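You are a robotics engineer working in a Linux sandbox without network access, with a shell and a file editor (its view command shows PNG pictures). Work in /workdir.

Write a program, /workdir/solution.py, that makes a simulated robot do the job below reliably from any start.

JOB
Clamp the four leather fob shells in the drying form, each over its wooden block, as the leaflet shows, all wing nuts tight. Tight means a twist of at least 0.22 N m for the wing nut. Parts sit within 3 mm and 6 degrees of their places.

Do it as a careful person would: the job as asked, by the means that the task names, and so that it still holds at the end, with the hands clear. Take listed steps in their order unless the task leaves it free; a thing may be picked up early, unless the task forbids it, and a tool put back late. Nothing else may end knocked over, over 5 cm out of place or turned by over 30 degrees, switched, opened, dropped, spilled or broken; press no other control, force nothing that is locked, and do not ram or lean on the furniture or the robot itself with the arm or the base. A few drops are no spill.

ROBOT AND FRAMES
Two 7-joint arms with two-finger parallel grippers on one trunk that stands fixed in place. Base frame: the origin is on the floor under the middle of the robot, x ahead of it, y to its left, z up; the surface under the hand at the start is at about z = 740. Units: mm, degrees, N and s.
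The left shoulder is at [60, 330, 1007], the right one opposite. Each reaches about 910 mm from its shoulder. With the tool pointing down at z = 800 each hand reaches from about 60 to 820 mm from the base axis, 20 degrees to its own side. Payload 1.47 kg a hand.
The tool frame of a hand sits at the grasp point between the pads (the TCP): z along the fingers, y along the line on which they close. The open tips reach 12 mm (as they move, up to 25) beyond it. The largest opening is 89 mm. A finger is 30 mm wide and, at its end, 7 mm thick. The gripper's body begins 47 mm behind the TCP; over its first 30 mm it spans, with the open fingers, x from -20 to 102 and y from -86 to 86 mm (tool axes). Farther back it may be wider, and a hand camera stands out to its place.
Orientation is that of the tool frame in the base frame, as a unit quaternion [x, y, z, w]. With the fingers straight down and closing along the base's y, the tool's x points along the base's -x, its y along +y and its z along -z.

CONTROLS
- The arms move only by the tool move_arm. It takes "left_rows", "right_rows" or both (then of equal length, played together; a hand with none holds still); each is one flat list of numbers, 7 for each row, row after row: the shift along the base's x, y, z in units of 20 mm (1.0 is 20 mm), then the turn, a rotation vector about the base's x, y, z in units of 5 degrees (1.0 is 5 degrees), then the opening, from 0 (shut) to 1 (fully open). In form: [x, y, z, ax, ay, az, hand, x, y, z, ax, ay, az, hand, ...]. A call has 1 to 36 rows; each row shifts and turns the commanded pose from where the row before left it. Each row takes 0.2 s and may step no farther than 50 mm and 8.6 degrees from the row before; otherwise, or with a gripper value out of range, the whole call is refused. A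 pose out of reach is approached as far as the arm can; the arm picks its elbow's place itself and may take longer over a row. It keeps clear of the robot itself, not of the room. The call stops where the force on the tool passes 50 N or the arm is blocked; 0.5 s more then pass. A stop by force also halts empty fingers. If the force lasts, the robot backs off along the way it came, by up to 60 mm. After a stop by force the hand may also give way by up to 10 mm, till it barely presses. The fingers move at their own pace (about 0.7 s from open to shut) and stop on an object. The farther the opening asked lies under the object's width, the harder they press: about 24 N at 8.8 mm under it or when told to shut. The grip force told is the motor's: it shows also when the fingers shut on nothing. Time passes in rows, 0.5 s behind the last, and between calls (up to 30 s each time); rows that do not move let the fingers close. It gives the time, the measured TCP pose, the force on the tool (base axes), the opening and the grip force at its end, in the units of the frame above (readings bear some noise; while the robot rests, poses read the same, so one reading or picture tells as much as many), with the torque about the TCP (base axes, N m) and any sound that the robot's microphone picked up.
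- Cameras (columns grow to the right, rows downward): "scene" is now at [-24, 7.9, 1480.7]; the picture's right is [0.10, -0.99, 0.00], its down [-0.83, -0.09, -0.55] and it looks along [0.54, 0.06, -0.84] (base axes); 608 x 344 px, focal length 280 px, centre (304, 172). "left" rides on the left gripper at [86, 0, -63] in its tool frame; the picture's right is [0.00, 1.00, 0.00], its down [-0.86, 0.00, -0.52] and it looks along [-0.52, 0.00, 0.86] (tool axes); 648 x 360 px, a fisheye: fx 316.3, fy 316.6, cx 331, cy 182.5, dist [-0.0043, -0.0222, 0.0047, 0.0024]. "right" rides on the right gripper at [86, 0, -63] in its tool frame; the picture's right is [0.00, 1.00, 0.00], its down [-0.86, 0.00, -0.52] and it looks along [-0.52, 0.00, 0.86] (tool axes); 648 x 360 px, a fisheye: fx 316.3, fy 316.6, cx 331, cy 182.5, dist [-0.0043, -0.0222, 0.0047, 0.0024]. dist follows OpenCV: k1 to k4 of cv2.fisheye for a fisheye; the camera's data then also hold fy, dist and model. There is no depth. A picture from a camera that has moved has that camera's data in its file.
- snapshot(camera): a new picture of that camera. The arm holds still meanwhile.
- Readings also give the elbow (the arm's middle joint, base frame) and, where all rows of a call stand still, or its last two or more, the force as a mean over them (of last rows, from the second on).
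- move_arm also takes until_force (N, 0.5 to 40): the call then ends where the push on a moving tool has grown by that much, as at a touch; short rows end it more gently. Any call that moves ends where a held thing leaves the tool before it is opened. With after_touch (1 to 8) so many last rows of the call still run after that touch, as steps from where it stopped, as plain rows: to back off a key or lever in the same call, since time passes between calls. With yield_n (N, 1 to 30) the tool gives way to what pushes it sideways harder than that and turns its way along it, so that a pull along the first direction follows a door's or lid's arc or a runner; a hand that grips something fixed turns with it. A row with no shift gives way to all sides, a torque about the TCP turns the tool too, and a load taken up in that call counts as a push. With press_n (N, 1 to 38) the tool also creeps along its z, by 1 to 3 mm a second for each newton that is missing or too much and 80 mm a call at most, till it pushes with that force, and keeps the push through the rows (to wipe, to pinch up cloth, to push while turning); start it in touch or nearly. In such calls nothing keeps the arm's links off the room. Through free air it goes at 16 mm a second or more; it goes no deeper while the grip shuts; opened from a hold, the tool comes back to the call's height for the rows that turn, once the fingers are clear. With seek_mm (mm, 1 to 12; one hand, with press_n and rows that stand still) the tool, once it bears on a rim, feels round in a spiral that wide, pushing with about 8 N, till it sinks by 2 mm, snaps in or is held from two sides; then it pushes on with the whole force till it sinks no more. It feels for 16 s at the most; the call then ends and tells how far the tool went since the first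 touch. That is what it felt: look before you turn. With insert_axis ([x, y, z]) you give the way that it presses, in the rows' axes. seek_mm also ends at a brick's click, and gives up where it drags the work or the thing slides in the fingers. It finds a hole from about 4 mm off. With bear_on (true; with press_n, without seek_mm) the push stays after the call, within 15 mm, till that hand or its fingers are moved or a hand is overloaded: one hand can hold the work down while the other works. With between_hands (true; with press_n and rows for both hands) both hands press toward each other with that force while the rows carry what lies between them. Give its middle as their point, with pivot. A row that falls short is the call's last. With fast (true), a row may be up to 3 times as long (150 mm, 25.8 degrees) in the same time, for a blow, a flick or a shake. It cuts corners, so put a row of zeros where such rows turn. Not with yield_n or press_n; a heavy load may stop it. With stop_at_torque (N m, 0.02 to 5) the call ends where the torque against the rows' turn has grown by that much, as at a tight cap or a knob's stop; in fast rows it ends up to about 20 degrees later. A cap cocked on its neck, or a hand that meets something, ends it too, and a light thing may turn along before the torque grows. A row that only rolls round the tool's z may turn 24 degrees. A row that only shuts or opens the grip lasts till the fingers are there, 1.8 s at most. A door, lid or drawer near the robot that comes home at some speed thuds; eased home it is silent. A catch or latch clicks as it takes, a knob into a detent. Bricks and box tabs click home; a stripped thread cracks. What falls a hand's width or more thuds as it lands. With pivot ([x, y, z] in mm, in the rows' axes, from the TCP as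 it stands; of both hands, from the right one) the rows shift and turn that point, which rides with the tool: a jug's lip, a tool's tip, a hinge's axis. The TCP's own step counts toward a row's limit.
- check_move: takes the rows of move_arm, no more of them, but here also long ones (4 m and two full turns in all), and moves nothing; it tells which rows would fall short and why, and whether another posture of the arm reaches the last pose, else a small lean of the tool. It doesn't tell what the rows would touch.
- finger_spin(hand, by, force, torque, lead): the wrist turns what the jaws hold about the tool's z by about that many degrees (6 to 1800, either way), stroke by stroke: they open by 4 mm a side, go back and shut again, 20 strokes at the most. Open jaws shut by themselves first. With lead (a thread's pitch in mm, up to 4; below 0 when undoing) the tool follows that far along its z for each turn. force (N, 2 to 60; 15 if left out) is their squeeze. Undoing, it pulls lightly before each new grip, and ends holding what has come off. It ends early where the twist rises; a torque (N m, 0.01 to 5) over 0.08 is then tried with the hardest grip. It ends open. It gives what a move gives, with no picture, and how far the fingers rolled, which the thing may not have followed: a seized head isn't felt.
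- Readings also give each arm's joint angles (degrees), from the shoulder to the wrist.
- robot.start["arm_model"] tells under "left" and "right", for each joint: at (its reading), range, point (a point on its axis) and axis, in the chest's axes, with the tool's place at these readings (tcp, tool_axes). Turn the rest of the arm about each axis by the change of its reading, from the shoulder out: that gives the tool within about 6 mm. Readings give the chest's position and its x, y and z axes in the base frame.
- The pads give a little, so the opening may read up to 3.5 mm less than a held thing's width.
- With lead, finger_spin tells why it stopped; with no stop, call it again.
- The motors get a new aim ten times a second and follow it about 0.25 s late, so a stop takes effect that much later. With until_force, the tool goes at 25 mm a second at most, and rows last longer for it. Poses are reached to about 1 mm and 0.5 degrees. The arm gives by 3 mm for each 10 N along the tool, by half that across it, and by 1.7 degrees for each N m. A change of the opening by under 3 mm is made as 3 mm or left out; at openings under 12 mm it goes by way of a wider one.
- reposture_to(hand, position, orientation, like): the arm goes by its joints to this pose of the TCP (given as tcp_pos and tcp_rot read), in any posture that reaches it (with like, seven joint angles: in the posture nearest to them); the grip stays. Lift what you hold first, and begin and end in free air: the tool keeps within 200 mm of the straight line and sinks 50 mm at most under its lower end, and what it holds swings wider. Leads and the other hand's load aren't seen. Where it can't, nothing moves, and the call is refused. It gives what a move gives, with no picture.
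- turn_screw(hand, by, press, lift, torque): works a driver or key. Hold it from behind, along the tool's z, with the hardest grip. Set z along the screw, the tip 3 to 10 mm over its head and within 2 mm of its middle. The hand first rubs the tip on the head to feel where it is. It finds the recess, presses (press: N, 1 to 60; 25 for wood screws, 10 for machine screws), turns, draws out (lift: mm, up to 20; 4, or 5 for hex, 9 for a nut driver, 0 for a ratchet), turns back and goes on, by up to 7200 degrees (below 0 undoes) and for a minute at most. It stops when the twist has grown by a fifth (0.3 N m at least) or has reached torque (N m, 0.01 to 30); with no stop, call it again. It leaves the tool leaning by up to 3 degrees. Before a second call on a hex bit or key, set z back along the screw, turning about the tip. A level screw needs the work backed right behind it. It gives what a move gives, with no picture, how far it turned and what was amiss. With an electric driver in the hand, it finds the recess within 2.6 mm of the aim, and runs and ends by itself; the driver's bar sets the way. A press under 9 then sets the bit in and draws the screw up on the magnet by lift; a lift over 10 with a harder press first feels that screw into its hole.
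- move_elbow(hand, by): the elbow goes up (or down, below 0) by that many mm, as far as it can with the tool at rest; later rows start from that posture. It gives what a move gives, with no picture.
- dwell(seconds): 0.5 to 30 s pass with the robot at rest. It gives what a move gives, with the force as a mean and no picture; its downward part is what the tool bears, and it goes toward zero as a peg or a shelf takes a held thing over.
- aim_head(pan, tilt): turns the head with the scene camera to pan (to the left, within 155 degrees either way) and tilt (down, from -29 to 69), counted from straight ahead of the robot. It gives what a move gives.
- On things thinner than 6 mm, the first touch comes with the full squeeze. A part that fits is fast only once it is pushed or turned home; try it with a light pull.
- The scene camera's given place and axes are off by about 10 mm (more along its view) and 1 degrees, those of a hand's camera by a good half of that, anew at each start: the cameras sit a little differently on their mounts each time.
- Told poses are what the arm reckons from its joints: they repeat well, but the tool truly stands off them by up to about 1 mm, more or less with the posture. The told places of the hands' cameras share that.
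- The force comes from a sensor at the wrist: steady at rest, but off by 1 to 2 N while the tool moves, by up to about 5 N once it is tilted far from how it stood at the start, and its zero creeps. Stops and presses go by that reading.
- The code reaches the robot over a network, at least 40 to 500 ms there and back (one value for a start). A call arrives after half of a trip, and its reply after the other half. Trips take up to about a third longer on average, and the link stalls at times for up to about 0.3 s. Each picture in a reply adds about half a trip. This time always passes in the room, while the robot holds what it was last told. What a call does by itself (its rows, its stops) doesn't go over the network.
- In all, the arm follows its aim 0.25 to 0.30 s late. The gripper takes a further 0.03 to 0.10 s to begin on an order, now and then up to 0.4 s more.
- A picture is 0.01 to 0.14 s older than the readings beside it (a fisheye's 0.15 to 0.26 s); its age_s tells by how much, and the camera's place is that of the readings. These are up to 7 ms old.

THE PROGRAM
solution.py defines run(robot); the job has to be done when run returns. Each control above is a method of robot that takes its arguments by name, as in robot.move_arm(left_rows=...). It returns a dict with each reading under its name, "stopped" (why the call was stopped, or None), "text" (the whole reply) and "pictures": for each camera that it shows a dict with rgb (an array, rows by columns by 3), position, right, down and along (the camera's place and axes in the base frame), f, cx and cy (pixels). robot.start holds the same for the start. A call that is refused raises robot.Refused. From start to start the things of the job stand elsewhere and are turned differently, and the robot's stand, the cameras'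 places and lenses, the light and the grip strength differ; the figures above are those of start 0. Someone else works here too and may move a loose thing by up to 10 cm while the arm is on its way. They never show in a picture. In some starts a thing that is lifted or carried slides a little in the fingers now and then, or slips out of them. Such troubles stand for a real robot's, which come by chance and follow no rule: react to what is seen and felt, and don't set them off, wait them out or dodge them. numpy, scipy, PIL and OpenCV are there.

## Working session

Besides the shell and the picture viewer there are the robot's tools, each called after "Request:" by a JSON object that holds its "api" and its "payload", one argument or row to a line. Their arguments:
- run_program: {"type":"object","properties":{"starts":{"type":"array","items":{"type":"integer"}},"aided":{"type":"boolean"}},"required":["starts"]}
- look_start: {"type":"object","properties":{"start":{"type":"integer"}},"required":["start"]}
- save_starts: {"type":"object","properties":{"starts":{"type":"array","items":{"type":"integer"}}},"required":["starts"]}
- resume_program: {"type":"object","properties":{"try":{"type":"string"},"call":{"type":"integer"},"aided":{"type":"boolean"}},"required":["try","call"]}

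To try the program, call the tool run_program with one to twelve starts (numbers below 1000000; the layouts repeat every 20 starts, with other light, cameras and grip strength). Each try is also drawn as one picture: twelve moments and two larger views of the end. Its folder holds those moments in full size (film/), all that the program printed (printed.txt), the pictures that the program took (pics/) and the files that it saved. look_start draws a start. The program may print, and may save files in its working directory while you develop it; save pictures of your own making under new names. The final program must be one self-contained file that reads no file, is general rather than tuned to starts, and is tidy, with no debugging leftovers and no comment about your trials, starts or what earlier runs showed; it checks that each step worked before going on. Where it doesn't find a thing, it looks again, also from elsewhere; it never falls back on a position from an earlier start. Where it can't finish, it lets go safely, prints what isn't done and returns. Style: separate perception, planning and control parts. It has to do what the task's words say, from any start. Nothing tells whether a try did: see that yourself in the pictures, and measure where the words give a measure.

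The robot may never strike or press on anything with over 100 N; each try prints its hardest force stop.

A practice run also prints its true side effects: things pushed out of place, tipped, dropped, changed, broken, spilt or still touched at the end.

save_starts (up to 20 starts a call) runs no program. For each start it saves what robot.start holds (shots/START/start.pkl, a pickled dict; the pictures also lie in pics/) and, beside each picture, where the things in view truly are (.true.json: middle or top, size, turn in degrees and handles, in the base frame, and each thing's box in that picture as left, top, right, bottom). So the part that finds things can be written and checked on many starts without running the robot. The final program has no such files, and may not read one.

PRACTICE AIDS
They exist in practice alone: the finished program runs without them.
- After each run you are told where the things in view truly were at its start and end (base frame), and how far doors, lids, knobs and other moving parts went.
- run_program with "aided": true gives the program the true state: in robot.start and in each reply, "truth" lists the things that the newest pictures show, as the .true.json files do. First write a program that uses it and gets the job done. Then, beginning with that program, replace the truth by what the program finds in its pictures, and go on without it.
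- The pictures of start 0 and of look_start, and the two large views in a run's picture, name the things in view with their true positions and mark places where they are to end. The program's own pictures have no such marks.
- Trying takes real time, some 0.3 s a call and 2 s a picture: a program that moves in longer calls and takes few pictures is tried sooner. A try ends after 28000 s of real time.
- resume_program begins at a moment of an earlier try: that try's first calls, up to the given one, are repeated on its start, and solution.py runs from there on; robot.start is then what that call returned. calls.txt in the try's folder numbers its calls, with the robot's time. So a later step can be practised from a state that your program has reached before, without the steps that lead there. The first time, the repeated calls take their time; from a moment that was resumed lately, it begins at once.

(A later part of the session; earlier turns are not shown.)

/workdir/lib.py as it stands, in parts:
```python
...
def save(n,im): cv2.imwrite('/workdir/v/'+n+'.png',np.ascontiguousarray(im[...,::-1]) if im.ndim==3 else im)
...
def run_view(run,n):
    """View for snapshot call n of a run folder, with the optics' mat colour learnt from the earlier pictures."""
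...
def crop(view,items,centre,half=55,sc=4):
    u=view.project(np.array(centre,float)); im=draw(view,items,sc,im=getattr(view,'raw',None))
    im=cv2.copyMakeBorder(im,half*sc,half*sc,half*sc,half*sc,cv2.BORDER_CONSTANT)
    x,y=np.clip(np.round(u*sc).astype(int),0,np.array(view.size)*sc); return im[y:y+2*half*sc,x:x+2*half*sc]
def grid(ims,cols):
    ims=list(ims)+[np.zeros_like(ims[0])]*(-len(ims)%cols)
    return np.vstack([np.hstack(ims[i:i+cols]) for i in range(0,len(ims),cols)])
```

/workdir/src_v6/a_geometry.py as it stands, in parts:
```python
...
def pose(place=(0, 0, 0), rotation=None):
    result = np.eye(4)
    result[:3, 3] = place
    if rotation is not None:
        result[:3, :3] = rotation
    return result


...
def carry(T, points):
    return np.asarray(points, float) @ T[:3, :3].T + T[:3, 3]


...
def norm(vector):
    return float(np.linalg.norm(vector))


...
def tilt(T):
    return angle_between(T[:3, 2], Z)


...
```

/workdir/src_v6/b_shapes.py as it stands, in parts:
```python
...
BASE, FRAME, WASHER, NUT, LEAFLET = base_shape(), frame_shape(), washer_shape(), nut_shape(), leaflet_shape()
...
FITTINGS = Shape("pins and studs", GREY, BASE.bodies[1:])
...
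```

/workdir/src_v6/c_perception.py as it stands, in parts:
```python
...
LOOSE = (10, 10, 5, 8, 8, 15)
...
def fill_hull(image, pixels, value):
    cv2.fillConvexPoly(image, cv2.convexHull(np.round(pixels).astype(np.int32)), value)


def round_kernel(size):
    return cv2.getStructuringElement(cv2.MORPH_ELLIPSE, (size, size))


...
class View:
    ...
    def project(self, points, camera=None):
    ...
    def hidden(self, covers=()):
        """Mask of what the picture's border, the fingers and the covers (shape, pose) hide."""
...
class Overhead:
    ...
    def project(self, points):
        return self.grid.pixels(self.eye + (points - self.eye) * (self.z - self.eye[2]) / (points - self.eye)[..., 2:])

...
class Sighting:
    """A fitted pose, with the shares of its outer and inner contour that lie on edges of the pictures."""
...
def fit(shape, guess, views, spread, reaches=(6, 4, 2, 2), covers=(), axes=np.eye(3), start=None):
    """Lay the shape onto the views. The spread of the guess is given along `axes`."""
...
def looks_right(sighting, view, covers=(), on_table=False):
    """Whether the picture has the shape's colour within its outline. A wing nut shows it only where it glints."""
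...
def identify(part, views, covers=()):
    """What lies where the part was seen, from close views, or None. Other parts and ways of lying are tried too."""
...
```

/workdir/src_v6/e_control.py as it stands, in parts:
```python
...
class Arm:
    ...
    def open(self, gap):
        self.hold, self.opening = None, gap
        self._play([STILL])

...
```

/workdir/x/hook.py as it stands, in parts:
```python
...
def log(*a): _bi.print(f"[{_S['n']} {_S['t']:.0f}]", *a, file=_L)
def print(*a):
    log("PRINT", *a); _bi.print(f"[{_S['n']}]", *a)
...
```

View /workdir/runs/021_start1052/film.png

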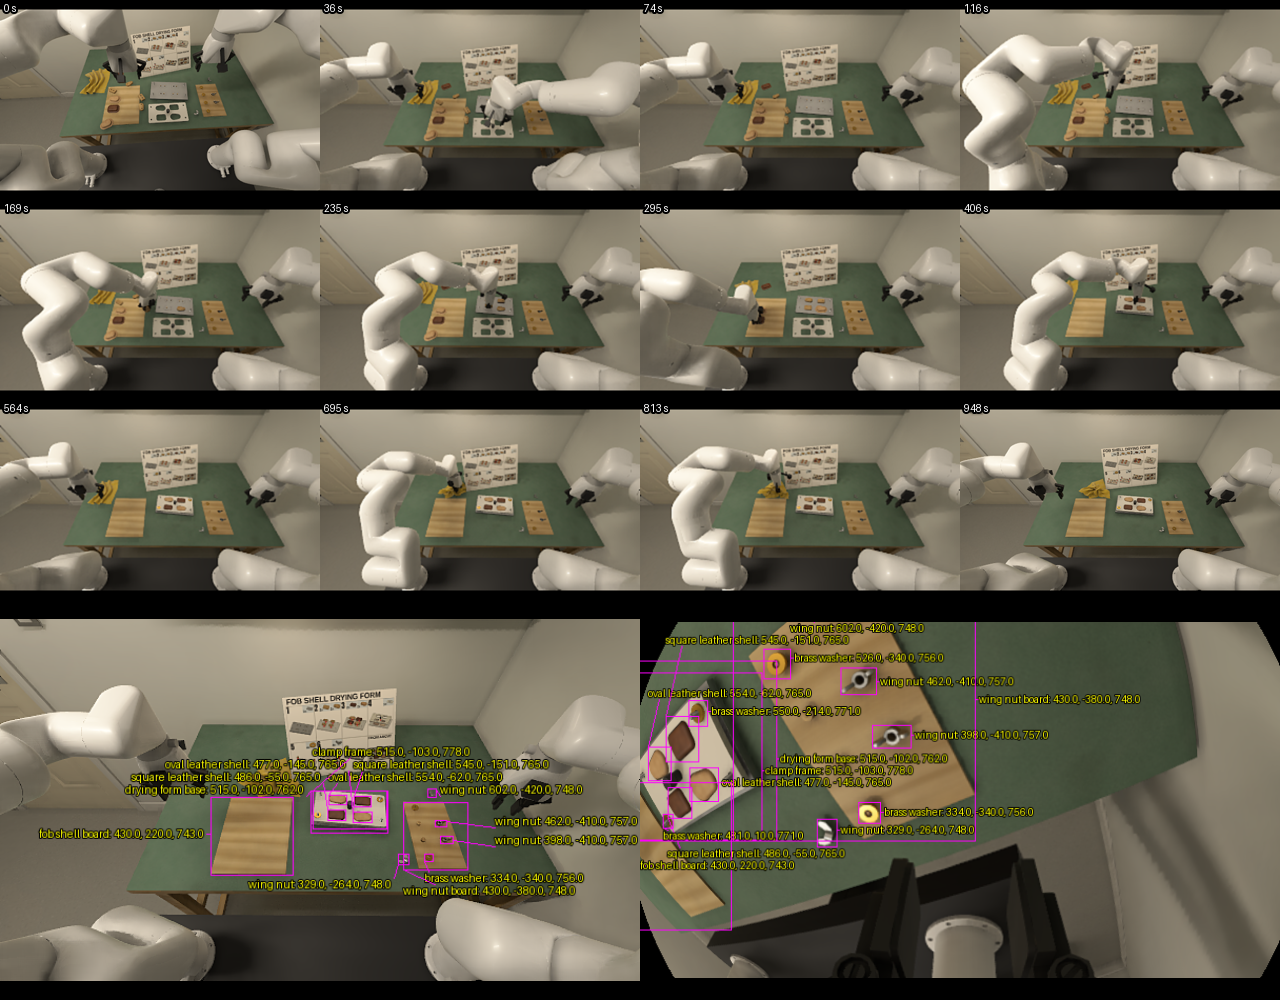

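```bash
cd /workdir; ls runs/021_start1052/look2[5-7]*.pk | xargs -n1 basename | tr '\n' ' '; cat > t59.py <<'EOF'
from lib import *
run='021_start1052'
def stats(s,view,covers=()):
    shape, mask = s.shape, np.zeros(view.size[::-1], np.uint8)
    for body in shape.bodies: fill_hull(mask, view.project(carry(s.pose, body)), 1)
    shown = view.hidden(covers) < 0.5
    inside = shown & (cv2.erode(mask, round_kernel(3)) > 0)
    around = shown & (cv2.dilate(mask, round_kernel(15)) > cv2.dilate(mask, round_kernel(7)))
    return np.median(view.tones[inside],axis=0),np.median(view.tones[around],axis=0),looks_right(s,view,covers)
ims=[]
for ns,c,cc in (((261,263),(461.8,-334.9,748.6),(462,-340,754)),((268,270),(529.8,-340.4,745.2),(526,-340,754))):
    vs=[run_view(run,n) for n in ns]
    part=Sighting(WASHER,pose(np.array(c)-(0,0,2)),.9,.9,1)
    cov=[(FITTINGS,vs[0].meta['base'])]
    s=fit(WASHER,part.pose,vs,LOOSE,(10,6,4,2,2),cov); print('from guess',s.centre,tilt(s.pose),s.merit)
    s2=fit(WASHER,pose(cc),vs,LOOSE,(4,2,2),cov); print('from truth',s2.centre,tilt(s2.pose),s2.merit,s2.quality,s2.detail,[stats(s2,v) for v in vs], vs[0].optics.mat_colour)
    r=identify(part,vs,cov); print(r and (r.shape.name,r.centre,r.merit))
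    ims+=[crop(v,[(WASHER,s2.pose)],cc,50,3) for v in vs]
save('a',grid(ims,4))
EOF
python3 t59.py
```

```text
look25.pk look251.pk look256.pk look261.pk look263.pk look266.pk look268.pk look27.pk look270.pk look272.pk look274.pk look276.pk from guess [ 461.26 -336.82  748.82] 10.291393507931767 0.36704840263409
from truth [ 461.61 -339.76  755.22] 1.395580444022888 0.7460574532548376 0.819534253424894 0.7758580563808299 [(array([4.57, 0.5 , 1.12], dtype=float32), array([4.65, 0.41, 0.28], dtype=float32), np.False_), (array([4.56, 0.5 , 1.14], dtype=float32), array([4.72, 0.41, 0.24], dtype=float32), np.False_)] [-0.16  0.31]
None
from guess [ 524.7  -340.69  738.34] 9.893805967903544 0.3202393650378947
from truth [ 525.27 -339.3   755.36] 1.163515236278258 0.7555354798226596 0.7756028740270545 0.9353167875068533 [(array([5.61, 0.3 , 0.38], dtype=float32), array([5.14, 0.35, 0.09], dtype=float32), np.False_), (array([4.6 , 0.49, 1.01], dtype=float32), array([4.86, 0.4 , 0.2 ], dtype=float32), np.False_)] [-0.16  0.31]
None
```

```bash
cd /workdir; awk -F'[][ ]' '$2>=360 && $2<=515' runs/021_start149/log.txt | grep -v "miss \[\|bias\|snapshot" | sed 's/ q \[.*sw -\?[0-9]* / /' | cut -c1-230 | grep -v "move_arm . [0-9]*  \[.*gap 88.[0-9] F.*\] *$" | head -150
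```

```text
[361 556]    . move_arm r 3  [ 395.8 -198.7  812.5] tw 67.3 ln 0.3 gap 89.0 F [0.6, 0.5, 0.3] T [-0.08, 0.07, 0.0] 
[362 556] identify washer c[ 396.5 -189.9  747.7] yaw -1.2 tilt 4.9 q0.98 d0.81 v1.00 -> washer c[ 398.5 -189.3  755.5] yaw -7.7 tilt 0.6 q0.80 d0.79 v1.00 
[362 556] grasp right [ 398.8 -189.3  777. ] tw 90 ln 1 w 24.2/40 cost 3.5 det 0 cr 0.0 rough False
[362 556] == take real 916
[363 560]    . move_arm r 6  [ 398.2 -190.5  789. ] tw 89.9 ln 0.7 gap 40.3 F [0.4, 0.3, 0.3] T [-0.05, 0.05, 0.01] 
[364 562]    . move_arm r 4 {'until_force': 5} [ 398.  -190.   776.8] tw 89.8 ln 0.4 gap 40.3 F [0.5, 0.3, 0.5] T [-0.05, 0.07, 0.01] 
[365 563]    . move_arm r 1  [ 398.  -189.   777.2] tw 89.7 ln 1.0 gap 23.7 F [0.3, 0.4, 0.9] T [-0.03, 0.04, 0.01] 
[366 564]    . move_arm r 3  [ 398.8 -189.4  802.2] tw 89.6 ln 1.0 gap 23.7 F [0.5, 0.4, 0.2] T [-0.06, 0.07, 0.01] 
[366 564] == insert washer [108. -45.] real 925
[367 565]    . move_arm r 3  [ 398.4 -190.1  825.1] tw 89.7 ln 0.7 gap 23.7 F [0.3, 0.3, 0.2] T [-0.04, 0.04, 0.01] 
[367 565] INJECT drop washer [ 398.7 -189.4  801.8]
[368 566]    . move_arm r 1  [ 398.4 -190.   825.1] tw 89.7 ln 0.7 gap 33.6 F [0.5, 0.3, 0.2] T [-0.05, 0.07, 0.01] 
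[369 568]    . move_arm r 3  [ 398.4 -189.5  845.8] tw 89.6 ln 0.8 gap 33.6 F [0.4, 0.5, 0.4] T [-0.07, 0.06, 0.0] 
[370 569]    . move_arm r 1  [ 398.4 -189.5  845.8] tw 89.6 ln 0.8 gap 0.0 F [0.5, 0.3, 0.4] T [-0.05, 0.08, 0.01] 
[370 569] SETBACK in insert the washer slipped out of the fingers
[370 569] PRINT Trying again, as the washer slipped out of the fingers.
[370 569] == recover washer [108. -45.] real 931
[371 570]    . move_arm r 1  [ 398.4 -189.5  845.8] tw 89.6 ln 0.8 gap 10.9 F [0.4, 0.4, 0.5] T [-0.06, 0.05, 0.0] 
[372 571]    . move_arm r 5  [ 398.3 -189.7  890.2] tw 89.7 ln 0.8 gap 10.9 F [0.5, 0.4, 0.2] T [-0.06, 0.08, 0.01] 
[372 571] == survey [ 399.  -189.1  889.9]
[373 575]    . move_arm r 14  [ 398.4 -187.9  899.8] tw -19.2 ln 9.9 gap 89.0 F [0.4, 0.4, 0.1] T [-0.07, 0.06, -0.02] 
[374 578]    . move_arm r 13  [ 398.7 -187.3  908.2] tw -112.6 ln 18.0 gap 89.0 F [0.7, 0.4, 0.1] T [-0.06, 0.11, -0.04] 
[375 578] spot washer [ 398. -189.  751.] t0 m0.92; washer [ 332. -187.  747.] t5 m0.87
[375 578] == examine washer [108. -45.] real 940
[375 578] grasp left [ 397.8 -188.7  772.4] tw -7 ln 0 w 24.1/40 cost 4.0 det 0 cr 0.0 rough False
[376 582]    . move_arm r 12  [ 396.6 -420.8  980. ] tw 0.1 ln 0.1 gap 89.0 F [0.2, 0.3, 0.1] T [-0.03, 0.04, 0.0] 
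[377 583]    . move_elbo r 0 {'hand': 'right', 'by': 150} [ 396.9 -420.8  980.3] tw 0.0 ln 0.2 gap 89.0 F [0.5, 0.0, 0.2] T [-0.01, 0.07, 0.01] 
[378 586]    . move_arm l 10  [416.5 187.1 903.3] tw -6.4 ln 0.0 gap 89.0 F [0.1, -0.1, 0.2] T [0.0, 0.01, -0.01] 
[379 589]    . move_arm l 9  [ 461.4 -147.9  815.1] tw -14.0 ln 0.4 gap 89.0 F [0.1, 0.0, 0.1] T [0.0, 0.0, 0.01] 
[380 590]    . move_elbo l 0 {'hand': 'left', 'by': 150} [ 461.5 -147.1  815.8] tw -14.1 ln 0.4 gap 89.0 F [0.3, 0.0, 0.4] T [0.0, 0.03, 0.0] 
[382 592]    . move_arm l 3  [ 392.9 -181.8  815.4] tw -6.9 ln 0.3 gap 89.0 F [0.3, -0.1, 0.0] T [0.0, 0.04, -0.01] 
[383 592] identify washer c[ 397.9 -188.8  750.8] yaw 26.1 tilt 0.4 q0.95 d0.94 v1.00 -> washer c[ 397.7 -190.2  756. ] yaw 24.7 tilt 1.6 q0.84 d0.92 v1.00 
[383 592] grasp left [ 398.3 -189.9  777.6] tw -8 ln 2 w 24.1/40 cost 0.0 det 0 cr 0.0 rough False
[383 592] == take real 953
[384 594]    . move_arm l 4  [ 398.6 -190.8  788.5] tw -8.4 ln 1.5 gap 40.3 F [0.3, -0.2, 0.1] T [0.0, 0.02, -0.02] 
[385 595]    . move_arm l 4 {'until_force': 5} [ 398.2 -188.9  777. ] tw -8.4 ln 1.5 gap 40.3 F [0.2, -0.1, 0.3] T [0.02, 0.01, 0.0] 
[386 596]    . move_arm l 1  [ 398.3 -189.   777.2] tw -8.4 ln 1.5 gap 23.0 F [0.3, 0.0, 0.6] T [0.0, 0.0, 0.0] 
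[387 598]    . move_arm l 3  [ 397.4 -189.6  802. ] tw -8.3 ln 1.6 gap 23.0 F [0.0, -0.3, 0.0] T [0.04, 0.0, -0.01] 
[387 598] == insert washer [108. -45.] real 960
[388 600]    . move_arm l 8  [502.9 -31.5 828.1] tw -14.5 ln 0.2 gap 23.0 F [0.2, -0.3, 0.0] T [0.05, 0.01, 0.0] 
[389 600] held [-0.4 -0.2  0.4  0.6 -1.  -0.1] q0.93 d0.92 v0.74 [503.6 -31.6 806.9] 
[389 600] form True [ 0.9 -0.3 -0.4 -0.4] [544.2  69.3 755.5] yaw -84.2 tilt 0.0 q0.87 v0.67
[389 600] has_washer False washer c[510.4 -43.  770.5] yaw 35.6 tilt 0.1 q0.16 d0.80 v0.52
[389 600] stud [ 0.3  0.2 -0. ] q0.79 v1.00
[390 602]    . move_arm l 4  [509.1 -42.4 813.3] tw -14.7 ln 0.9 gap 23.0 F [0.3, -0.1, 0.0] T [0.01, 0.04, -0.01] 
[391 603]    . move_arm l 2  [510.1 -42.4 813.1] tw -14.8 ln 1.4 gap 23.0 F [0.1, -0.2, 0.1] T [0.02, 0.01, -0.01] 
[392 604]    . move_arm l 8 {'until_force': 2.5} [510.1 -42.5 808.1] tw -14.8 ln 1.4 gap 23.0 F [0.2, -0.3, 0.4] T [0.02, 0.0, -0.01] stopped in row 4 (left hand): the force on the tool changed by as much as was asked; the command
[393 605]    . move_arm l 2 {'press_n': 4} [510.5 -42.8 808.1] tw -14.8 ln 1.4 gap 23.0 F [-1.2, 1.2, 5.2] T [0.02, 0.08, -0.01] 
[394 610]    . move_arm l 2 {'press_n': 6, 'seek_mm': 3} [507.9 -42.3 794.1] tw -14.4 ln 2.2 gap 23.0 F [0.2, 0.0, 0.4] T [0.0, 0.03, -0.01] stopped in row 2 (left hand): it sank and bears again, or is held from two sides; the com
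[395 610] held [ 0.1  0.  -0.3  0.6 -1.2 -0.5] q0.75 d0.68 v0.73 [509.6 -43.2 773. ] 
[395 610] lower True [-1.  -0.7  2.5  0.7 -0.9  0.7]
[396 611]    . move_arm l 1  [507.9 -42.3 794. ] tw -14.4 ln 2.2 gap 34.6 F [0.3, -0.1, 0.0] T [0.02, 0.03, 0.0] 
[397 613]    . move_arm l 5  [508.5 -42.2 839.3] tw -14.5 ln 2.2 gap 34.6 F [0.0, 0.1, 0.0] T [-0.01, -0.02, -0.02] 
[398 613] form True [-0.8 -1.   0.3 -0.2] [543.4  68.3 755.9] yaw -84.4 tilt 0.0 q0.87 v0.66
[398 613] home True washer [-0.3  0.2 -0.6  0.2 -0.2  0.6] m0.79 
[398 613] == install washer [-108.   45.] real 1109
[398 613] == examine washer [-108.   45.] real 1109
[398 613] grasp right [ 331.9 -189.4  773. ] tw 65 ln 16 w 24.1/40 cost 30.3 det 0 cr 7.1 rough False
[399 617]    . move_arm l 14  [377.6 477.9 979.1] tw -0.0 ln 0.2 gap 34.6 F [0.3, -0.2, -0.2] T [0.02, 0.03, -0.01] 
[400 620]    . move_arm r 8  [ 401.2 -290.5  885.3] tw 40.1 ln 0.3 gap 89.0 F [0.5, 0.4, 0.0] T [-0.06, 0.06, 0.01] 
[401 622]    . move_arm r 7  [ 404.  -192.4  813.5] tw 70.0 ln 0.3 gap 89.0 F [0.7, 0.1, 0.4] T [-0.02, 0.1, 0.0] 
[403 623]    . move_arm r 3  [ 329.6 -196.5  814. ] tw 65.4 ln 0.4 gap 89.0 F [0.5, 0.2, 0.3] T [-0.04, 0.07, 0.0] 
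[404 623] identify washer c[ 329.7 -186.5  748.2] yaw 2.0 tilt 5.6 q0.96 d0.96 v1.00 -> washer c[ 334.4 -188.2  756.9] yaw -3.5 tilt 2.2 q0.65 d0.71 v1.00 
[404 623] grasp right [ 334.8 -190.8  781.8] tw 60 ln 16 w 24.1/40 cost 17.5 det 0 cr 0.0 rough False
[404 623] == take real 1124
[405 627]    . move_arm r 6  [ 334.5 -187.6  795.4] tw 59.1 ln 16.6 gap 40.6 F [0.7, 0.6, 0.3] T [-0.07, 0.11, -0.03] 
[406 629]    . move_arm r 5 {'until_force': 5} [ 334.  -191.5  782.2] tw 59.7 ln 16.2 gap 40.3 F [0.5, 0.6, 0.1] T [-0.08, 0.08, -0.02] 
[407 631]    . move_arm r 1  [ 335.9 -190.4  785.1] tw 59.8 ln 15.8 gap 0.0 F [0.8, 0.4, 1.0] T [-0.06, 0.11, -0.03] stopped in row 1 (right hand): the held thing left the tool; the commanded pose is now the measured one
[407 631] SETBACK in take the fingers closed to 0 mm, not 24 mm
[407 631] PRINT Trying again, as the fingers closed to 0 mm, not 24 mm.
[407 631] == recover washer [-108.   45.] real 1133
[408 632]    . move_arm r 1  [ 336.4 -189.7  786.1] tw 59.7 ln 15.8 gap 10.9 F [2.0, 0.9, 2.3] T [-0.08, 0.12, -0.04] 
[409 633]    . move_arm r 5  [ 335.9 -190.2  829.8] tw 59.8 ln 15.8 gap 10.9 F [0.8, 0.5, 0.0] T [-0.07, 0.12, -0.04] 
[409 633] == survey [ 336.6 -189.5  829.2]
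[410 636]    . move_arm r 10  [ 334.9 -189.2  871.3] tw -17.6 ln 2.1 gap 89.0 F [0.5, 0.2, 0.0] T [-0.04, 0.08, 0.01] 
[411 639]    . move_arm r 10  [ 334.7 -188.5  908.4] tw -87.6 ln 17.9 gap 89.0 F [0.6, 0.5, 0.0] T [-0.08, 0.1, -0.05] 
[412 640]    . move_elbo r 0 {'hand': 'right', 'by': 150} [ 334.4 -188.2  908.4] tw -87.5 ln 17.9 gap 89.0 F [0.5, 0.5, -0.1] T [-0.08, 0.08, -0.05] 
[413 640] spot washer [ 316. -187.  748.] t13 m0.84
[413 640] == examine washer [-108.   45.] real 1144
[413 640] grasp right [ 304.4 -182.3  772.9] tw -51 ln 20 w 24.2/40 cost 17.6 det 1 cr 1.9 rough True
[414 643]    . move_arm r 7  [ 333.5 -113.6  813.2] tw -58.4 ln 0.2 gap 89.0 F [0.5, 0.3, 0.3] T [-0.05, 0.08, 0.01] 
[416 644]    . move_arm r 3  [ 307.3 -184.4  814.6] tw -50.5 ln 0.3 gap 89.0 F [0.4, 0.6, 0.1] T [-0.09, 0.06, 0.01] 
[417 644] identify washer c[ 316.4 -186.7  748.3] yaw -11.2 tilt 13.3 q0.89 d0.88 v1.00 -> washer c[ 318.8 -188.6  757.7] yaw -12.5 tilt 22.8 q0.86 d0.85 v1.00 
[417 644] grasp right [ 318.8 -188.5  776.9] tw 125 ln 0 w 24.2/36 cost 30.5 det 0 cr 20.0 rough False
[417 644] == take real 1151
[418 648]    . move_arm r 13  [ 313.4 -187.5  815.7] tw 53.4 ln 0.3 gap 35.8 F [0.5, 0.3, 0.2] T [-0.05, 0.06, 0.01] 
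[419 651]    . move_arm r 12  [ 318.5 -189.4  795.8] tw 125.0 ln 0.3 gap 35.8 F [0.4, 0.4, 0.3] T [-0.07, 0.05, 0.01] 
[420 653]    . move_arm r 7 {'until_force': 5} [ 318.4 -189.4  777.5] tw 125.0 ln 0.3 gap 35.8 F [0.3, 0.3, 0.1] T [-0.06, 0.05, 0.01] 
[421 654]    . move_arm r 1  [ 318.3 -189.5  777.4] tw 125.0 ln 0.3 gap 23.7 F [0.3, 0.2, 0.2] T [-0.04, 0.04, 0.01] 
[422 655]    . move_arm r 3  [ 318.2 -189.6  802.3] tw 125.0 ln 0.1 gap 23.7 F [0.5, 0.3, -0.1] T [-0.05, 0.08, 0.0] 
[422 655] == insert washer [-108.   45.] real 1164
[423 657]    . move_arm r 7  [420.8 -48.7 840.6] tw 90.8 ln 9.3 gap 23.7 F [0.3, 0.1, 0.2] T [-0.03, 0.03, 0.03] 
[423 657] INJECT drop washer [419.4 -46.  819.2]
[424 658]    . move_arm r 1  [420.7 -48.9 840.7] tw 90.8 ln 9.3 gap 33.6 F [0.4, 0.1, 0.3] T [-0.04, 0.05, 0.02] 
[425 659]    . move_arm r 3  [420.8 -50.  860.6] tw 91.0 ln 9.3 gap 33.6 F [0.3, 0.1, 0.5] T [-0.03, 0.04, 0.03] 
[426 661]    . move_arm r 1  [420.8 -49.9 860.6] tw 91.0 ln 8.9 gap 0.0 F [0.3, 0.1, 0.5] T [-0.03, 0.03, 0.03] 
[426 661] SETBACK in insert the washer slipped out of the fingers
[426 661] PRINT Trying again, as the washer slipped out of the fingers.
[426 661] == recover washer [-108.   45.] real 1176
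[427 662]    . move_arm r 1  [420.8 -49.9 860.6] tw 91.0 ln 8.9 gap 10.9 F [0.4, 0.1, 0.5] T [-0.03, 0.04, 0.03] 
[428 663]    . move_arm r 5  [421.3 -49.3 905.7] tw 90.9 ln 9.0 gap 10.9 F [0.2, 0.0, 0.3] T [-0.02, 0.02, 0.02] 
[429 665]    . move_arm r 5  [539.2  72.1 923. ] tw 88.8 ln 15.3 gap 89.0 F [0.3, 0.0, 0.8] T [-0.03, 0.01, 0.04] 
[430 665] form True [0.1 0.9 0.7 0.5] [543.5  69.2 756.5] yaw -83.9 tilt 0.0 q0.95 v0.87
[430 665] == survey [421.7 -48.8 905.2]
[431 669]    . move_arm r 13  [474.8   6.9 914. ] tw -12.8 ln 16.5 gap 89.0 F [0.1, 0.4, 0.2] T [-0.08, 0.03, -0.02] 
[432 672]    . move_arm r 12  [419.5 -47.8 905.6] tw -98.4 ln 17.6 gap 89.0 F [0.6, 0.4, 0.0] T [-0.08, 0.09, -0.04] 
[433 672] spot washer [466. -30. 742.] t0 m0.96
[433 672] spot washer [466. -35. 760.] t13 m0.63; washer [466. -50. 781.] t67 m0.48
[433 672] == examine washer [-108.   45.] real 1191
[433 672] grasp left [465.9 -29.6 763.1] tw -59 ln 0 w 24.2/40 cost 150.4 det 0 cr 143.3 rough False
[434 675]    . move_arm r 10  [ 411.1 -194.5  936.8] tw -58.7 ln 11.1 gap 89.0 F [0.5, 0.5, -0.1] T [-0.09, 0.08, -0.03] stopped in row 6 (right hand): the arm was blocked (forearm on something outside); the commanded pose is now 
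[435 677]    . move_elbo r 0 {'hand': 'right', 'by': 150} [ 410.9 -194.3  937. ] tw -58.7 ln 11.1 gap 89.0 F [0.4, 0.6, -0.1] T [-0.09, 0.06, -0.03] 
[435 677] SETBACK in follow the right arm was stopped in row 6 (right hand): the arm was blocked (forearm on something outside); the commanded pose is now the measured one
[436 679]    . move_arm r 7  [ 405.2 -311.   958.4] tw -28.1 ln 5.6 gap 89.0 F [0.3, 0.3, 0.1] T [-0.04, 0.05, -0.01] stopped in row 5 (right hand): the arm was blocked; the commanded pose is now the measured one
[437 680]    . move_elbo r 0 {'hand': 'right', 'by': 150} [ 405.2 -310.9  958.3] tw -28.1 ln 5.6 gap 89.0 F [0.4, 0.5, 0.2] T [-0.08, 0.06, -0.01] 
[437 680] SETBACK in follow the right arm was stopped in row 5 (right hand): the arm was blocked; the commanded pose is now the measured one
[438 682]    . move_arm r 4  [ 397.5 -422.2  980.1] tw 0.1 ln 0.2 gap 89.0 F [0.3, 0.4, 0.1] T [-0.07, 0.04, 0.01] 
[439 686]    . move_arm l 11  [385.1 255.2 907.3] tw -9.3 ln 0.3 gap 89.0 F [0.2, 0.0, 0.2] T [0.0, 0.03, 0.0] 
[440 688]    . move_arm l 11  [393.5 -46.7 808. ] tw -21.9 ln 0.3 gap 89.0 F [-0.1, -0.1, 0.2] T [0.01, -0.03, -0.01] 
[442 690]    . move_arm l 7  [463.1 -21.4 805.9] tw -29.7 ln 0.2 gap 89.0 F [0.1, -0.1, 0.2] T [0.02, 0.02, -0.01] 
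[443 690] identify washer c[466.  -29.5 741.6] yaw 19.6 tilt 0.4 q0.97 d0.97 v0.85 -> washer c[465.9 -29.7 741.4] yaw 4.3 tilt 2.0 q0.71 d0.87 v1.00 
[443 690] grasp left [466.6 -29.9 763. ] tw -44 ln 2 w 24.1/36 cost 155.4 det 0 cr 152.0 rough False
[443 690] == take real 1215
[444 695]    . move_arm l 8  [471.4 -30.7 781.5] tw -44.1 ln 0.8 gap 38.7 F [4.4, 1.1, 10.6] T [0.08, -0.19, -0.02] 
[445 696]    . move_arm l 2  [472.6 -30.5 779.3] tw -44.4 ln 1.3 gap 40.0 F [9.6, 0.3, 14.7] T [0.07, -0.31, 0.0] 
[446 697]    . move_arm l 2  [472.9 -30.5 778.2] tw -44.3 ln 1.2 gap 41.6 F [16.6, 0.4, 18.9] T [0.03, -0.43, -0.02] 
[446 697] SETBACK in follow the left arm fell short
[447 701]    . move_arm l 13  [397.1 279.9 883.4] tw -18.0 ln 3.0 gap 36.5 F [0.2, -0.1, 0.3] T [0.03, 0.02, -0.01] 
[448 704]    . move_arm l 12  [359.5 480.  962.6] tw -2.3 ln 2.8 gap 36.5 F [0.4, -0.1, 0.2] T [0.02, 0.05, -0.01] 
[449 706]    . move_arm l 2  [377.1 477.2 979.1] tw 0.1 ln 0.4 gap 36.5 F [0.2, 0.1, 0.2] T [-0.01, 0.03, -0.01] 
[450 710]    . move_arm l 13  [418.3 243.  884.5] tw -20.4 ln 0.7 gap 36.5 F [0.3, 0.0, 0.3] T [0.0, 0.03, 0.0] 
[451 713]    . move_arm l 12  [471.9 -28.7 781.2] tw -44.5 ln 1.1 gap 39.7 F [4.6, 2.1, 9.5] T [0.07, -0.2, 0.01] 
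[452 714]    . move_arm l 2  [457.7 -29.9 766.4] tw -43.6 ln 3.1 gap 37.1 F [-3.7, 0.1, 1.5] T [0.01, 0.05, 0.04] 
[453 715]    . move_arm l 2  [464.3 -30.7 772.3] tw -43.8 ln 2.6 gap 36.8 F [-7.4, 0.8, 0.2] T [-0.03, 0.04, 0.07] 
[454 717]    . move_arm l 4 {'until_force': 5} [468.1 -30.1 768.3] tw -44.4 ln 1.5 gap 38.4 F [-4.1, 0.2, 4.1] T [0.07, -0.04, 0.04] stopped in row 4 (left hand): the force on the tool changed by as much as was asked; the commande
[455 718]    . move_arm l 2  [467.5 -30.4 769.2] tw -44.4 ln 1.6 gap 38.1 F [-5.5, 0.3, 3.2] T [0.06, -0.03, 0.05] 
[456 719]    . move_arm l 1  [471.8 -30.7 772.5] tw -44.6 ln 1.4 gap 0.0 F [-1.6, 0.3, 7.1] T [0.01, -0.01, 0.01] 
[456 719] SETBACK in take the fingers closed to 0 mm, not 24 mm
[456 719] PRINT Trying again, as the fingers closed to 0 mm, not 24 mm.
[456 719] == recover washer [-108.   45.] real 1453
[457 721]    . move_arm l 1  [469.8 -31.  773.6] tw -44.5 ln 1.4 gap 10.2 F [-3.7, 0.9, 4.0] T [0.01, 0.0, 0.04] 
[458 722]    . move_arm l 5  [471.1 -28.5 814.3] tw -44.8 ln 1.4 gap 10.9 F [0.1, -0.1, 0.3] T [0.02, 0.01, 0.0] 
[459 725]    . move_arm l 7  [543.3  63.1 922.4] tw -56.8 ln 14.6 gap 89.0 F [0.2, 0.1, 0.2] T [0.01, 0.02, -0.01] 
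[460 725] form True [ 1.2 -0.9  0.1 -0.3] [544.8  68.3 756.6] yaw -84.2 tilt 0.0 q0.93 v0.90
[460 725] == survey [471.6 -28.6 814.8]
[461 726]    . move_arm l 4  [471.5 -26.  906.3] tw -49.1 ln 18.0 gap 89.0 F [0.2, 0.2, 0.5] T [0.0, 0.02, -0.02] 
[462 726] spot washer [467. -30. 742.] t2 m0.97
[462 726] spot washer [512. -42. 767.] t2 m0.85; washer [467. -34. 758.] t12 m0.82
[462 726] == examine washer [-108.   45.] real 1502
[462 726] grasp left [466.2 -29.5 763.1] tw -52 ln 2 w 24.2/40 cost 146.3 det 0 cr 143.0 rough False
```

```bash
cd /workdir; awk -F'[][ ]' '$2>=463 && $2<=513' runs/021_start149/log.txt | grep -v "miss \[\|bias\|snapshot\|== " | sed 's/ q \[.*sw -\?[0-9]* / /' | cut -c1-200 | grep -v "gap 8[89].[0-9] F.*\] *$" | awk -F'[][ ]' '$2<=473 || $2>=503'; echo; for s in 1034 149; do awk -F'[][ ]' -v s=$s '(s==1034 && $2>=606 && $2<=615) || (s==149 && $2>=429 && $2<=438)' runs/021_start$s/log.txt | grep "  \. move" | sed 's/ F \[.*q \[/ q [/' | cut -c1-220; done; grep -c "blocked" runs/0{15,17,21}_*/log.txt | grep -v ":0"
```

```text
[466 732] identify washer c[466.6 -29.9 741.6] yaw 26.4 tilt 1.7 q0.98 d0.98 v0.88 -> washer c[466.  -29.7 742.3] yaw 13.0 tilt 4.5 q0.65 d0.73 v1.00 
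[466 732] grasp right [467.4 -29.1 767.8] tw -113 ln 22 w 24.1/40 cost 167.8 det 0 cr 147.6 rough False
[469 743]    . move_arm r 8  [ 448.6 -133.8  837.4] tw -82.6 ln 16.3 gap 40.3 F [0.4, 0.4, -0.3] T [-0.08, 0.06, -0.03] 
[470 745]    . move_arm r 7  [476.  -24.3 791.5] tw -114.0 ln 22.0 gap 43.5 F [8.4, -1.2, 14.8] T [0.06, -0.27, -0.09] 
[471 747]    . move_arm r 2  [475.8 -24.6 790.5] tw -114.0 ln 21.9 gap 45.4 F [18.4, -2.7, 25.7] T [0.15, -0.6, -0.25] 
[472 748]    . move_arm r 2  [447.8 -25.5 764.3] tw -114.5 ln 23.6 gap 52.8 F [-3.2, -0.8, 2.6] T [-0.02, 0.11, -0.05] stopped in row 2 (right hand): the force on the tool passed its limit at 78 N (th
[472 748] SETBACK in follow the right arm was stopped in row 2 (right hand): the force on the tool passed its limit at 78 N (the readings are from after the stop); the commanded pose is now the measur
[472 748] PRINT Trying again, as the right arm was stopped in row 2 (right hand): the force on the tool passed its limit at 78 N (the readings are from after the stop); the commanded pose is now the m
[473 749]    . move_arm r 1  [444.4 -27.5 762.2] tw -114.5 ln 24.0 gap 63.7 F [-8.4, -3.2, 1.7] T [-0.05, 0.04, -0.01] 
[504 799] spot washer [468. -30. 740.] t1 m0.97
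[504 799] spot washer [467. -34. 756.] t10 m0.64
[504 799] grasp left [467.3 -30.  761.3] tw 138 ln 1 w 24.1/40 cost 157.7 det 0 cr 149.3 rough False
[509 808] identify washer c[467.6 -29.9 739.8] yaw 6.3 tilt 0.9 q0.99 d0.95 v1.00 -> washer c[467.8 -30.7 743.3] yaw 16.0 tilt 2.8 q0.58 d0.80 v1.00 
[509 808] grasp left [466.8 -30.8 764.9] tw 118 ln 3 w 24.2/40 cost 132.9 det 0 cr 129.1 rough False
[510 813]    . move_arm l 11  [473.5 -33.7 786.5] tw 117.4 ln 4.1 gap 42.9 F [5.5, -0.7, 13.8] T [0.12, -0.37, -0.01] 
[511 815]    . move_arm l 2  [472.7 -33.4 785.4] tw 117.0 ln 4.5 gap 44.5 F [11.9, -1.7, 23.1] T [0.19, -0.66, -0.09] 
[512 816]    . move_arm l 2  [452.  -27.1 763.7] tw 117.6 ln 1.5 gap 44.2 F [0.4, 0.3, 4.0] T [-0.04, 0.02, -0.01] stopped in row 2 (left hand): the force on the tool passed its limit at 130 N (the re
[512 816] SETBACK in follow the left arm was stopped in row 2 (left hand): the force on the tool passed its limit at 130 N (the readings are from after the stop); the commanded pose is now the measure
[512 816] PRINT Trying again, as the left arm was stopped in row 2 (left hand): the force on the tool passed its limit at 130 N (the readings are from after the stop); the commanded pose is now the me
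[513 817]    . move_arm l 1  [448.8 -26.9 762.3] tw 117.8 ln 1.5 gap 55.0 F [-3.4, 2.0, 3.2] T [-0.01, 0.15, -0.01] 

[606 1278]    . move_arm r 1  [469.6 120.5 769.5] tw -60.8 ln 62.1 gap 48.6 q [ 83  47 -23 103 -71  48 139] el [ 110  -88 1172] sw -42 
[607 1280]    . move_arm r 5  [469.6 120.6 814.8] tw -60.6 ln 62.2 gap 48.6 q [ 84  40 -23 105 -70  50 135] el [ 106 -107 1199] sw -39 
[608 1283]    . move_arm r 13  [ 432.9 -166.8  912.5] tw -24.1 ln 25.3 gap 48.6 q [ 64 -24 -38 152 -51  35  66] el [  53 -418 1291] sw 71 stopped in row 9 (right hand): the arm was blocked (forearm on something outside);
[609 1285]    . move_elbo r 0 {'hand': 'right', 'by': 150} [ 432.9 -166.7  912.4] tw -24.1 ln 25.3 gap 48.6 q [ 52 -22 -26 153 -44  31  61] el [  39 -396 1297] sw 45 
[610 1286]    . move_arm r 6  [ 428.4 -206.3  925.9] tw -18.8 ln 20.6 gap 48.6 q [ 52 -28 -31 153 -38  39  50] el [  22 -423 1287] sw 69 stopped in row 3 (right hand): the arm was blocked (forearm on something outside); 
[611 1288]    . move_elbo r 0 {'hand': 'right', 'by': 150} [ 428.8 -207.1  926.2] tw -18.9 ln 20.5 gap 48.6 q [ 40 -26 -19 153 -29  36  44] el [   8 -395 1293] sw 38 
[612 1291]    . move_arm r 5  [ 410.5 -329.1  965.8] tw -3.1 ln 3.9 gap 48.6 q [ 34 -30 -29 142 -18  62  19] el [ -15 -411 1284] sw 79 stopped in row 5 (right hand): the arm was blocked (forearm on something outside); th
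[613 1292]    . move_arm r 1  [ 410.4 -328.9  965.6] tw -3.1 ln 3.9 gap 59.5 q [ 34 -30 -29 142 -18  62  19] el [ -15 -411 1284] sw 79 
[614 1294]    . move_arm r 5  [ 410.2 -328.9 1010.8] tw -3.1 ln 3.9 gap 59.5 q [ 34 -32 -27 136 -17  70  18] el [ -22 -413 1281] sw 81 
[615 1298]    . move_arm r 13  [ 410.5 -325.3  907.5] tw -91.0 ln 18.2 gap 89.0 q [ 14 -16  -4 144 -22  58 114] el [  31 -341 1303] sw 4 
[429 665]    . move_arm r 5  [539.2  72.1 923. ] tw 88.8 ln 15.3 gap 89.0 q [  50   35  -22   78   29   73 -107] el [ 208 -182 1218] sw -40 
[431 669]    . move_arm r 13  [474.8   6.9 914. ] tw -12.8 ln 16.5 gap 89.0 q [ 89   9 -50 124   6  34  10] el [ 102 -252 1291] sw -32 
[432 672]    . move_arm r 12  [419.5 -47.8 905.6] tw -98.4 ln 17.6 gap 89.0 q [109  12 -66 122  -8  57 108] el [  79 -238 1290] sw -49 
[434 675]    . move_arm r 10  [ 411.1 -194.5  936.8] tw -58.7 ln 11.1 gap 89.0 q [ 89 -37 -56 141 -45  67  97] el [ 102 -485 1258] sw 157 stopped in row 6 (right hand): the arm was blocked (forearm on something outside);
[435 677]    . move_elbo r 0 {'hand': 'right', 'by': 150} [ 410.9 -194.3  937. ] tw -58.7 ln 11.1 gap 89.0 q [ 61 -24 -33 143 -28  56  83] el [  47 -412 1293] sw 67 
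[436 679]    . move_arm r 7  [ 405.2 -311.   958.4] tw -28.1 ln 5.6 gap 89.0 q [ 52 -38 -41 144 -31  65  55] el [  -3 -469 1263] sw 133 stopped in row 5 (right hand): the arm was blocked; the commanded pose is now the me
[437 680]    . move_elbo r 0 {'hand': 'right', 'by': 150} [ 405.2 -310.9  958.3] tw -28.1 ln 5.6 gap 89.0 q [ 20 -29 -14 146 -11  58  38] el [ -25 -375 1289] sw 37 
[438 682]    . move_arm r 4  [ 397.5 -422.2  980.1] tw 0.1 ln 0.2 gap 89.0 q [ 16 -27 -28 138 -13  67  12] el [ -22 -380 1289] sw 70 
runs/015_start114/log.txt:2
runs/017_start144/log.txt:4
runs/017_start154/log.txt:12
runs/021_start1014/log.txt:4
runs/021_start1034/log.txt:11
runs/021_start143/log.txt:2
runs/021_start149/log.txt:4
```

```bash
cd /workdir; cat > t60.py <<'EOF'
import re,glob,numpy as np
np.set_printoptions(precision=1,suppress=True,linewidth=200)
pat=re.compile(r'^\[(\d+) \d+\]    \. (\w+) (\w) (\d+) (\{.*?\})? ?\[([^]]*)\] tw (\S+) ln (\S+) gap (\S+) F \[([^]]*)\] T \[[^]]*\] q \[([^]]*)\] el \[([^]]*)\] sw (\S+) ?(.*)')
def calls(f):
    ctx=''
    for l in open(f):
        m=pat.match(l)
        if m: yield dict(n=int(m[1]),name=m[2],side=m[3],rows=int(m[4]),opt=m[5] or '',p=np.array(m[6].split(),float),tw=float(m[7]),ln=float(m[8]),gap=float(m[9]),F=np.array(m[10].split(','),float),q=np.array(m[11].split(),float),el=np.array(m[12].split(),float),sw=float(m[13]),stop=m[14],ctx=ctx)
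        elif ' == ' in l: ctx=l.split(' == ')[1].split(' real')[0][:30].strip()
if __name__=='__main__':
    for f in sorted(glob.glob('runs/01[57]_*/log.txt')+glob.glob('runs/021_*/log.txt')):
        C=list(calls(f)); prev={}
        if not C: continue
        R=[c for c in C if c['side']=='r']
        big=[(c['n'],round(np.linalg.norm(c['F']),1),c['ctx'][:14]) for c in C if c['name']=='move_arm' and not c['opt'] and c['rows']>=2 and np.linalg.norm(c['F'])>5 and not c['ctx'].startswith(('wring','screw'))]
        print(f[5:-8],'elbow y min',np.sort([c['el'][1] for c in R])[:4],'left max',max(c['el'][1] for c in C if c['side']=='l'),'F>5',big[:5])
        for c in C:
            if 'blocked' in c['stop']:
                p=prev[c['side']]; print('      ',c['n'],c['side'],c['ctx'],p['p'],'sw',p['sw'],'->',c['p'],'sw',c['sw'],c['el'],c['stop'][30:80])
            prev[c['side']]=c
EOF
python3 t60.py | cut -c1-230
```

```text
015_start112 elbow y min [-416. -397. -397. -394.] left max 411.0 F>5 []
015_start113 elbow y min [-370. -356. -356. -354.] left max 392.0 F>5 []
015_start114 elbow y min [-425. -416. -415. -404.] left max 503.0 F>5 [(459, np.float64(36.9), 'survey [ 493.1'), (461, np.float64(7.1), 'survey [ 493.1'), (479, np.float64(8.2), 'survey [ 472.8')]
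       699 r examine wing nut [-108.   45.] [467.6 161.3 814.2] sw -46.0 -> [ 458.3 -192.1  941.2] sw 91.0 [  66. -425. 1289.] : the arm was blocked (forearm on something outsid
015_start115 elbow y min [-472. -416. -413. -397.] left max 379.0 F>5 []
015_start116 elbow y min [-386. -359. -355. -351.] left max 353.0 F>5 []
015_start117 elbow y min [-379. -378. -369. -369.] left max 464.0 F>5 []
015_start118 elbow y min [-396. -394. -394. -393.] left max 396.0 F>5 []
015_start119 elbow y min [-388. -376. -371. -369.] left max 397.0 F>5 []
015_start120 elbow y min [-413. -413. -411. -410.] left max 412.0 F>5 []
015_start122 elbow y min [-439. -423. -423. -423.] left max 371.0 F>5 []
015_start125 elbow y min [-375. -333. -329. -329.] left max 414.0 F>5 []
015_start131 elbow y min [-402. -401. -384. -381.] left max 365.0 F>5 []
017_start141 elbow y min [-444. -426. -407. -375.] left max 457.0 F>5 []
017_start142 elbow y min [-439. -431. -403. -386.] left max 455.0 F>5 []
017_start143 elbow y min [-336. -336. -326. -326.] left max 337.0 F>5 []
017_start144 elbow y min [-411. -409. -390. -388.] left max 425.0 F>5 []
       32 r survey [ 534.  -340.5  754.1] [ 534.3 -351.1  964. ] sw -5.0 -> [ 455.8 -357.6  973.2] sw 82.0 [  21. -411. 1291.]  the arm was blocked (forearm on something outside
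       34 r survey [ 534.  -340.5  754.1] [ 455.8 -357.7  972.8] sw 61.0 -> [ 409.7 -357.1  974.3] sw 83.0 [  -7. -409. 1286.]  the arm was blocked (forearm on something outside
017_start145 elbow y min [-511. -411. -390. -384.] left max 413.0 F>5 []
017_start146 elbow y min [-423. -377. -377. -374.] left max 375.0 F>5 []
017_start147 elbow y min [-461. -455. -448. -441.] left max 384.0 F>5 []
017_start148 elbow y min [-432. -429. -375. -374.] left max 396.0 F>5 []
017_start149 elbow y min [-451. -421. -389. -387.] left max 407.0 F>5 []
017_start150 elbow y min [-411. -405. -404. -403.] left max 459.0 F>5 []
017_start151 elbow y min [-472. -446. -434. -430.] left max 482.0 F>5 []
017_start154 elbow y min [-414. -412. -412. -411.] left max 403.0 F>5 []
       33 r survey [ 544.1 -355.   754.2] [ 543.9 -366.1  965.8] sw -9.0 -> [ 451.9 -398.8  972.8] sw 88.0 [  13. -412. 1289.]  the arm was blocked (forearm on something outside
       35 r survey [ 544.1 -355.   754.2] [ 452.3 -399.7  973.1] sw 66.0 -> [ 407.5 -412.6  974.5] sw 85.0 [ -16. -401. 1286.]  the arm was blocked (forearm on something outside
       270 r examine washer [-108.  -45.] [ 485.3 -286.2  933. ] sw 20.0 -> [ 418.8 -388.1  967.1] sw 91.0 [   1. -412. 1287.]  the arm was blocked (forearm on something outside
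       630 r examine wing nut [-108.   45.] [ 445.7 -151.   871.9] sw 7.0 -> [ 430.6 -241.6  908.2] sw 58.0 [  31. -414. 1291.]  the arm was blocked (forearm on something outside
       632 r examine wing nut [-108.   45.] [ 430.7 -241.5  908.2] sw 29.0 -> [ 422.7 -284.7  924.3] sw 54.0 [ -15. -411. 1283.]  the arm was blocked (forearm on something outside
       816 r wring wing nut [-108.  -45.] [653.8 -17.3 856.1] sw -44.0 -> [ 419.2 -383.9  967.5] sw 81.0 [   0. -403. 1289.] : the arm was blocked; the commanded pose is now t
021_start1005 elbow y min [-476. -430. -430. -427.] left max 423.0 F>5 []
021_start1014 elbow y min [-417. -414. -408. -394.] left max 447.0 F>5 []
       32 r survey [ 546.6 -357.8  754. ] [ 544.9 -368.6  965.1] sw -18.0 -> [ 480.6 -364.3  971.3] sw 87.0 [  46. -417. 1291.]  the arm was blocked (forearm on something outside
       34 r survey [ 546.6 -357.8  754. ] [ 481.1 -365.4  971.8] sw 64.0 -> [ 451.7 -358.8  969.3] sw 79.0 [  21. -408. 1292.]  the arm was blocked (forearm on something outside
021_start1017 elbow y min [-421. -415. -399. -391.] left max 415.0 F>5 []
021_start1019 elbow y min [-458. -454. -387. -384.] left max 396.0 F>5 []
021_start1034 elbow y min [-423. -418. -414. -413.] left max 420.0 F>5 []
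       45 r survey [ 543.9 -358.1  754.9] [ 543.9 -367.8  965.4] sw -12.0 -> [ 449.4 -355.3  969.9] sw 80.0 [  20. -409. 1291.] : the arm was blocked (forearm on something outsid
       608 r examine wing nut [-108.   45.] [469.6 120.6 814.8] sw -39.0 -> [ 432.9 -166.8  912.5] sw 71.0 [  53. -418. 1291.]  the arm was blocked (forearm on something outside
       610 r examine wing nut [-108.   45.] [ 432.9 -166.7  912.4] sw 45.0 -> [ 428.4 -206.3  925.9] sw 69.0 [  22. -423. 1287.]  the arm was blocked (forearm on something outside
       612 r examine wing nut [-108.   45.] [ 428.8 -207.1  926.2] sw 38.0 -> [ 410.5 -329.1  965.8] sw 79.0 [ -15. -411. 1284.]  the arm was blocked (forearm on something outside
       728 r screw wing nut [-108.  -45.] [654.8 -16.8 852.3] sw -46.0 -> [ 415.1 -345.   972.8] sw 82.0 [  -1. -410. 1287.] : the arm was blocked; the commanded pose is now t
021_start1052 elbow y min [-417. -395. -378. -376.] left max 400.0 F>5 []
021_start1053 elbow y min [-397. -397. -393. -391.] left max 376.0 F>5 []
021_start141 elbow y min [-465. -465. -462. -457.] left max 512.0 F>5 []
021_start142 elbow y min [-368. -353. -330. -324.] left max 552.0 F>5 []
021_start143 elbow y min [-468. -438. -428. -422.] left max 382.0 F>5 []
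       403 r examine wing nut [-108.  -45.] [ 422.8 -130.3  873.6] sw 9.0 -> [ 415.3 -258.   932.3] sw 112.0 [   7. -468. 1265.]  the arm was blocked (forearm on something outside
021_start149 elbow y min [-485. -469. -412. -402.] left max 412.0 F>5 [(444, np.float64(11.5), 'take'), (445, np.float64(17.6), 'take'), (446, np.float64(25.2), 'take'), (451, np.float64(10.8), 'take'), (453, np.float64(7.4), 'tak
       434 r examine washer [-108.   45.] [419.5 -47.8 905.6] sw -49.0 -> [ 411.1 -194.5  936.8] sw 157.0 [ 102. -485. 1258.]  the arm was blocked (forearm on something outside
       436 r examine washer [-108.   45.] [ 410.9 -194.3  937. ] sw 67.0 -> [ 405.2 -311.   958.4] sw 133.0 [  -3. -469. 1263.]  the arm was blocked; the commanded pose is now th
021_start205 elbow y min [-410. -405. -395. -367.] left max 414.0 F>5 []
```

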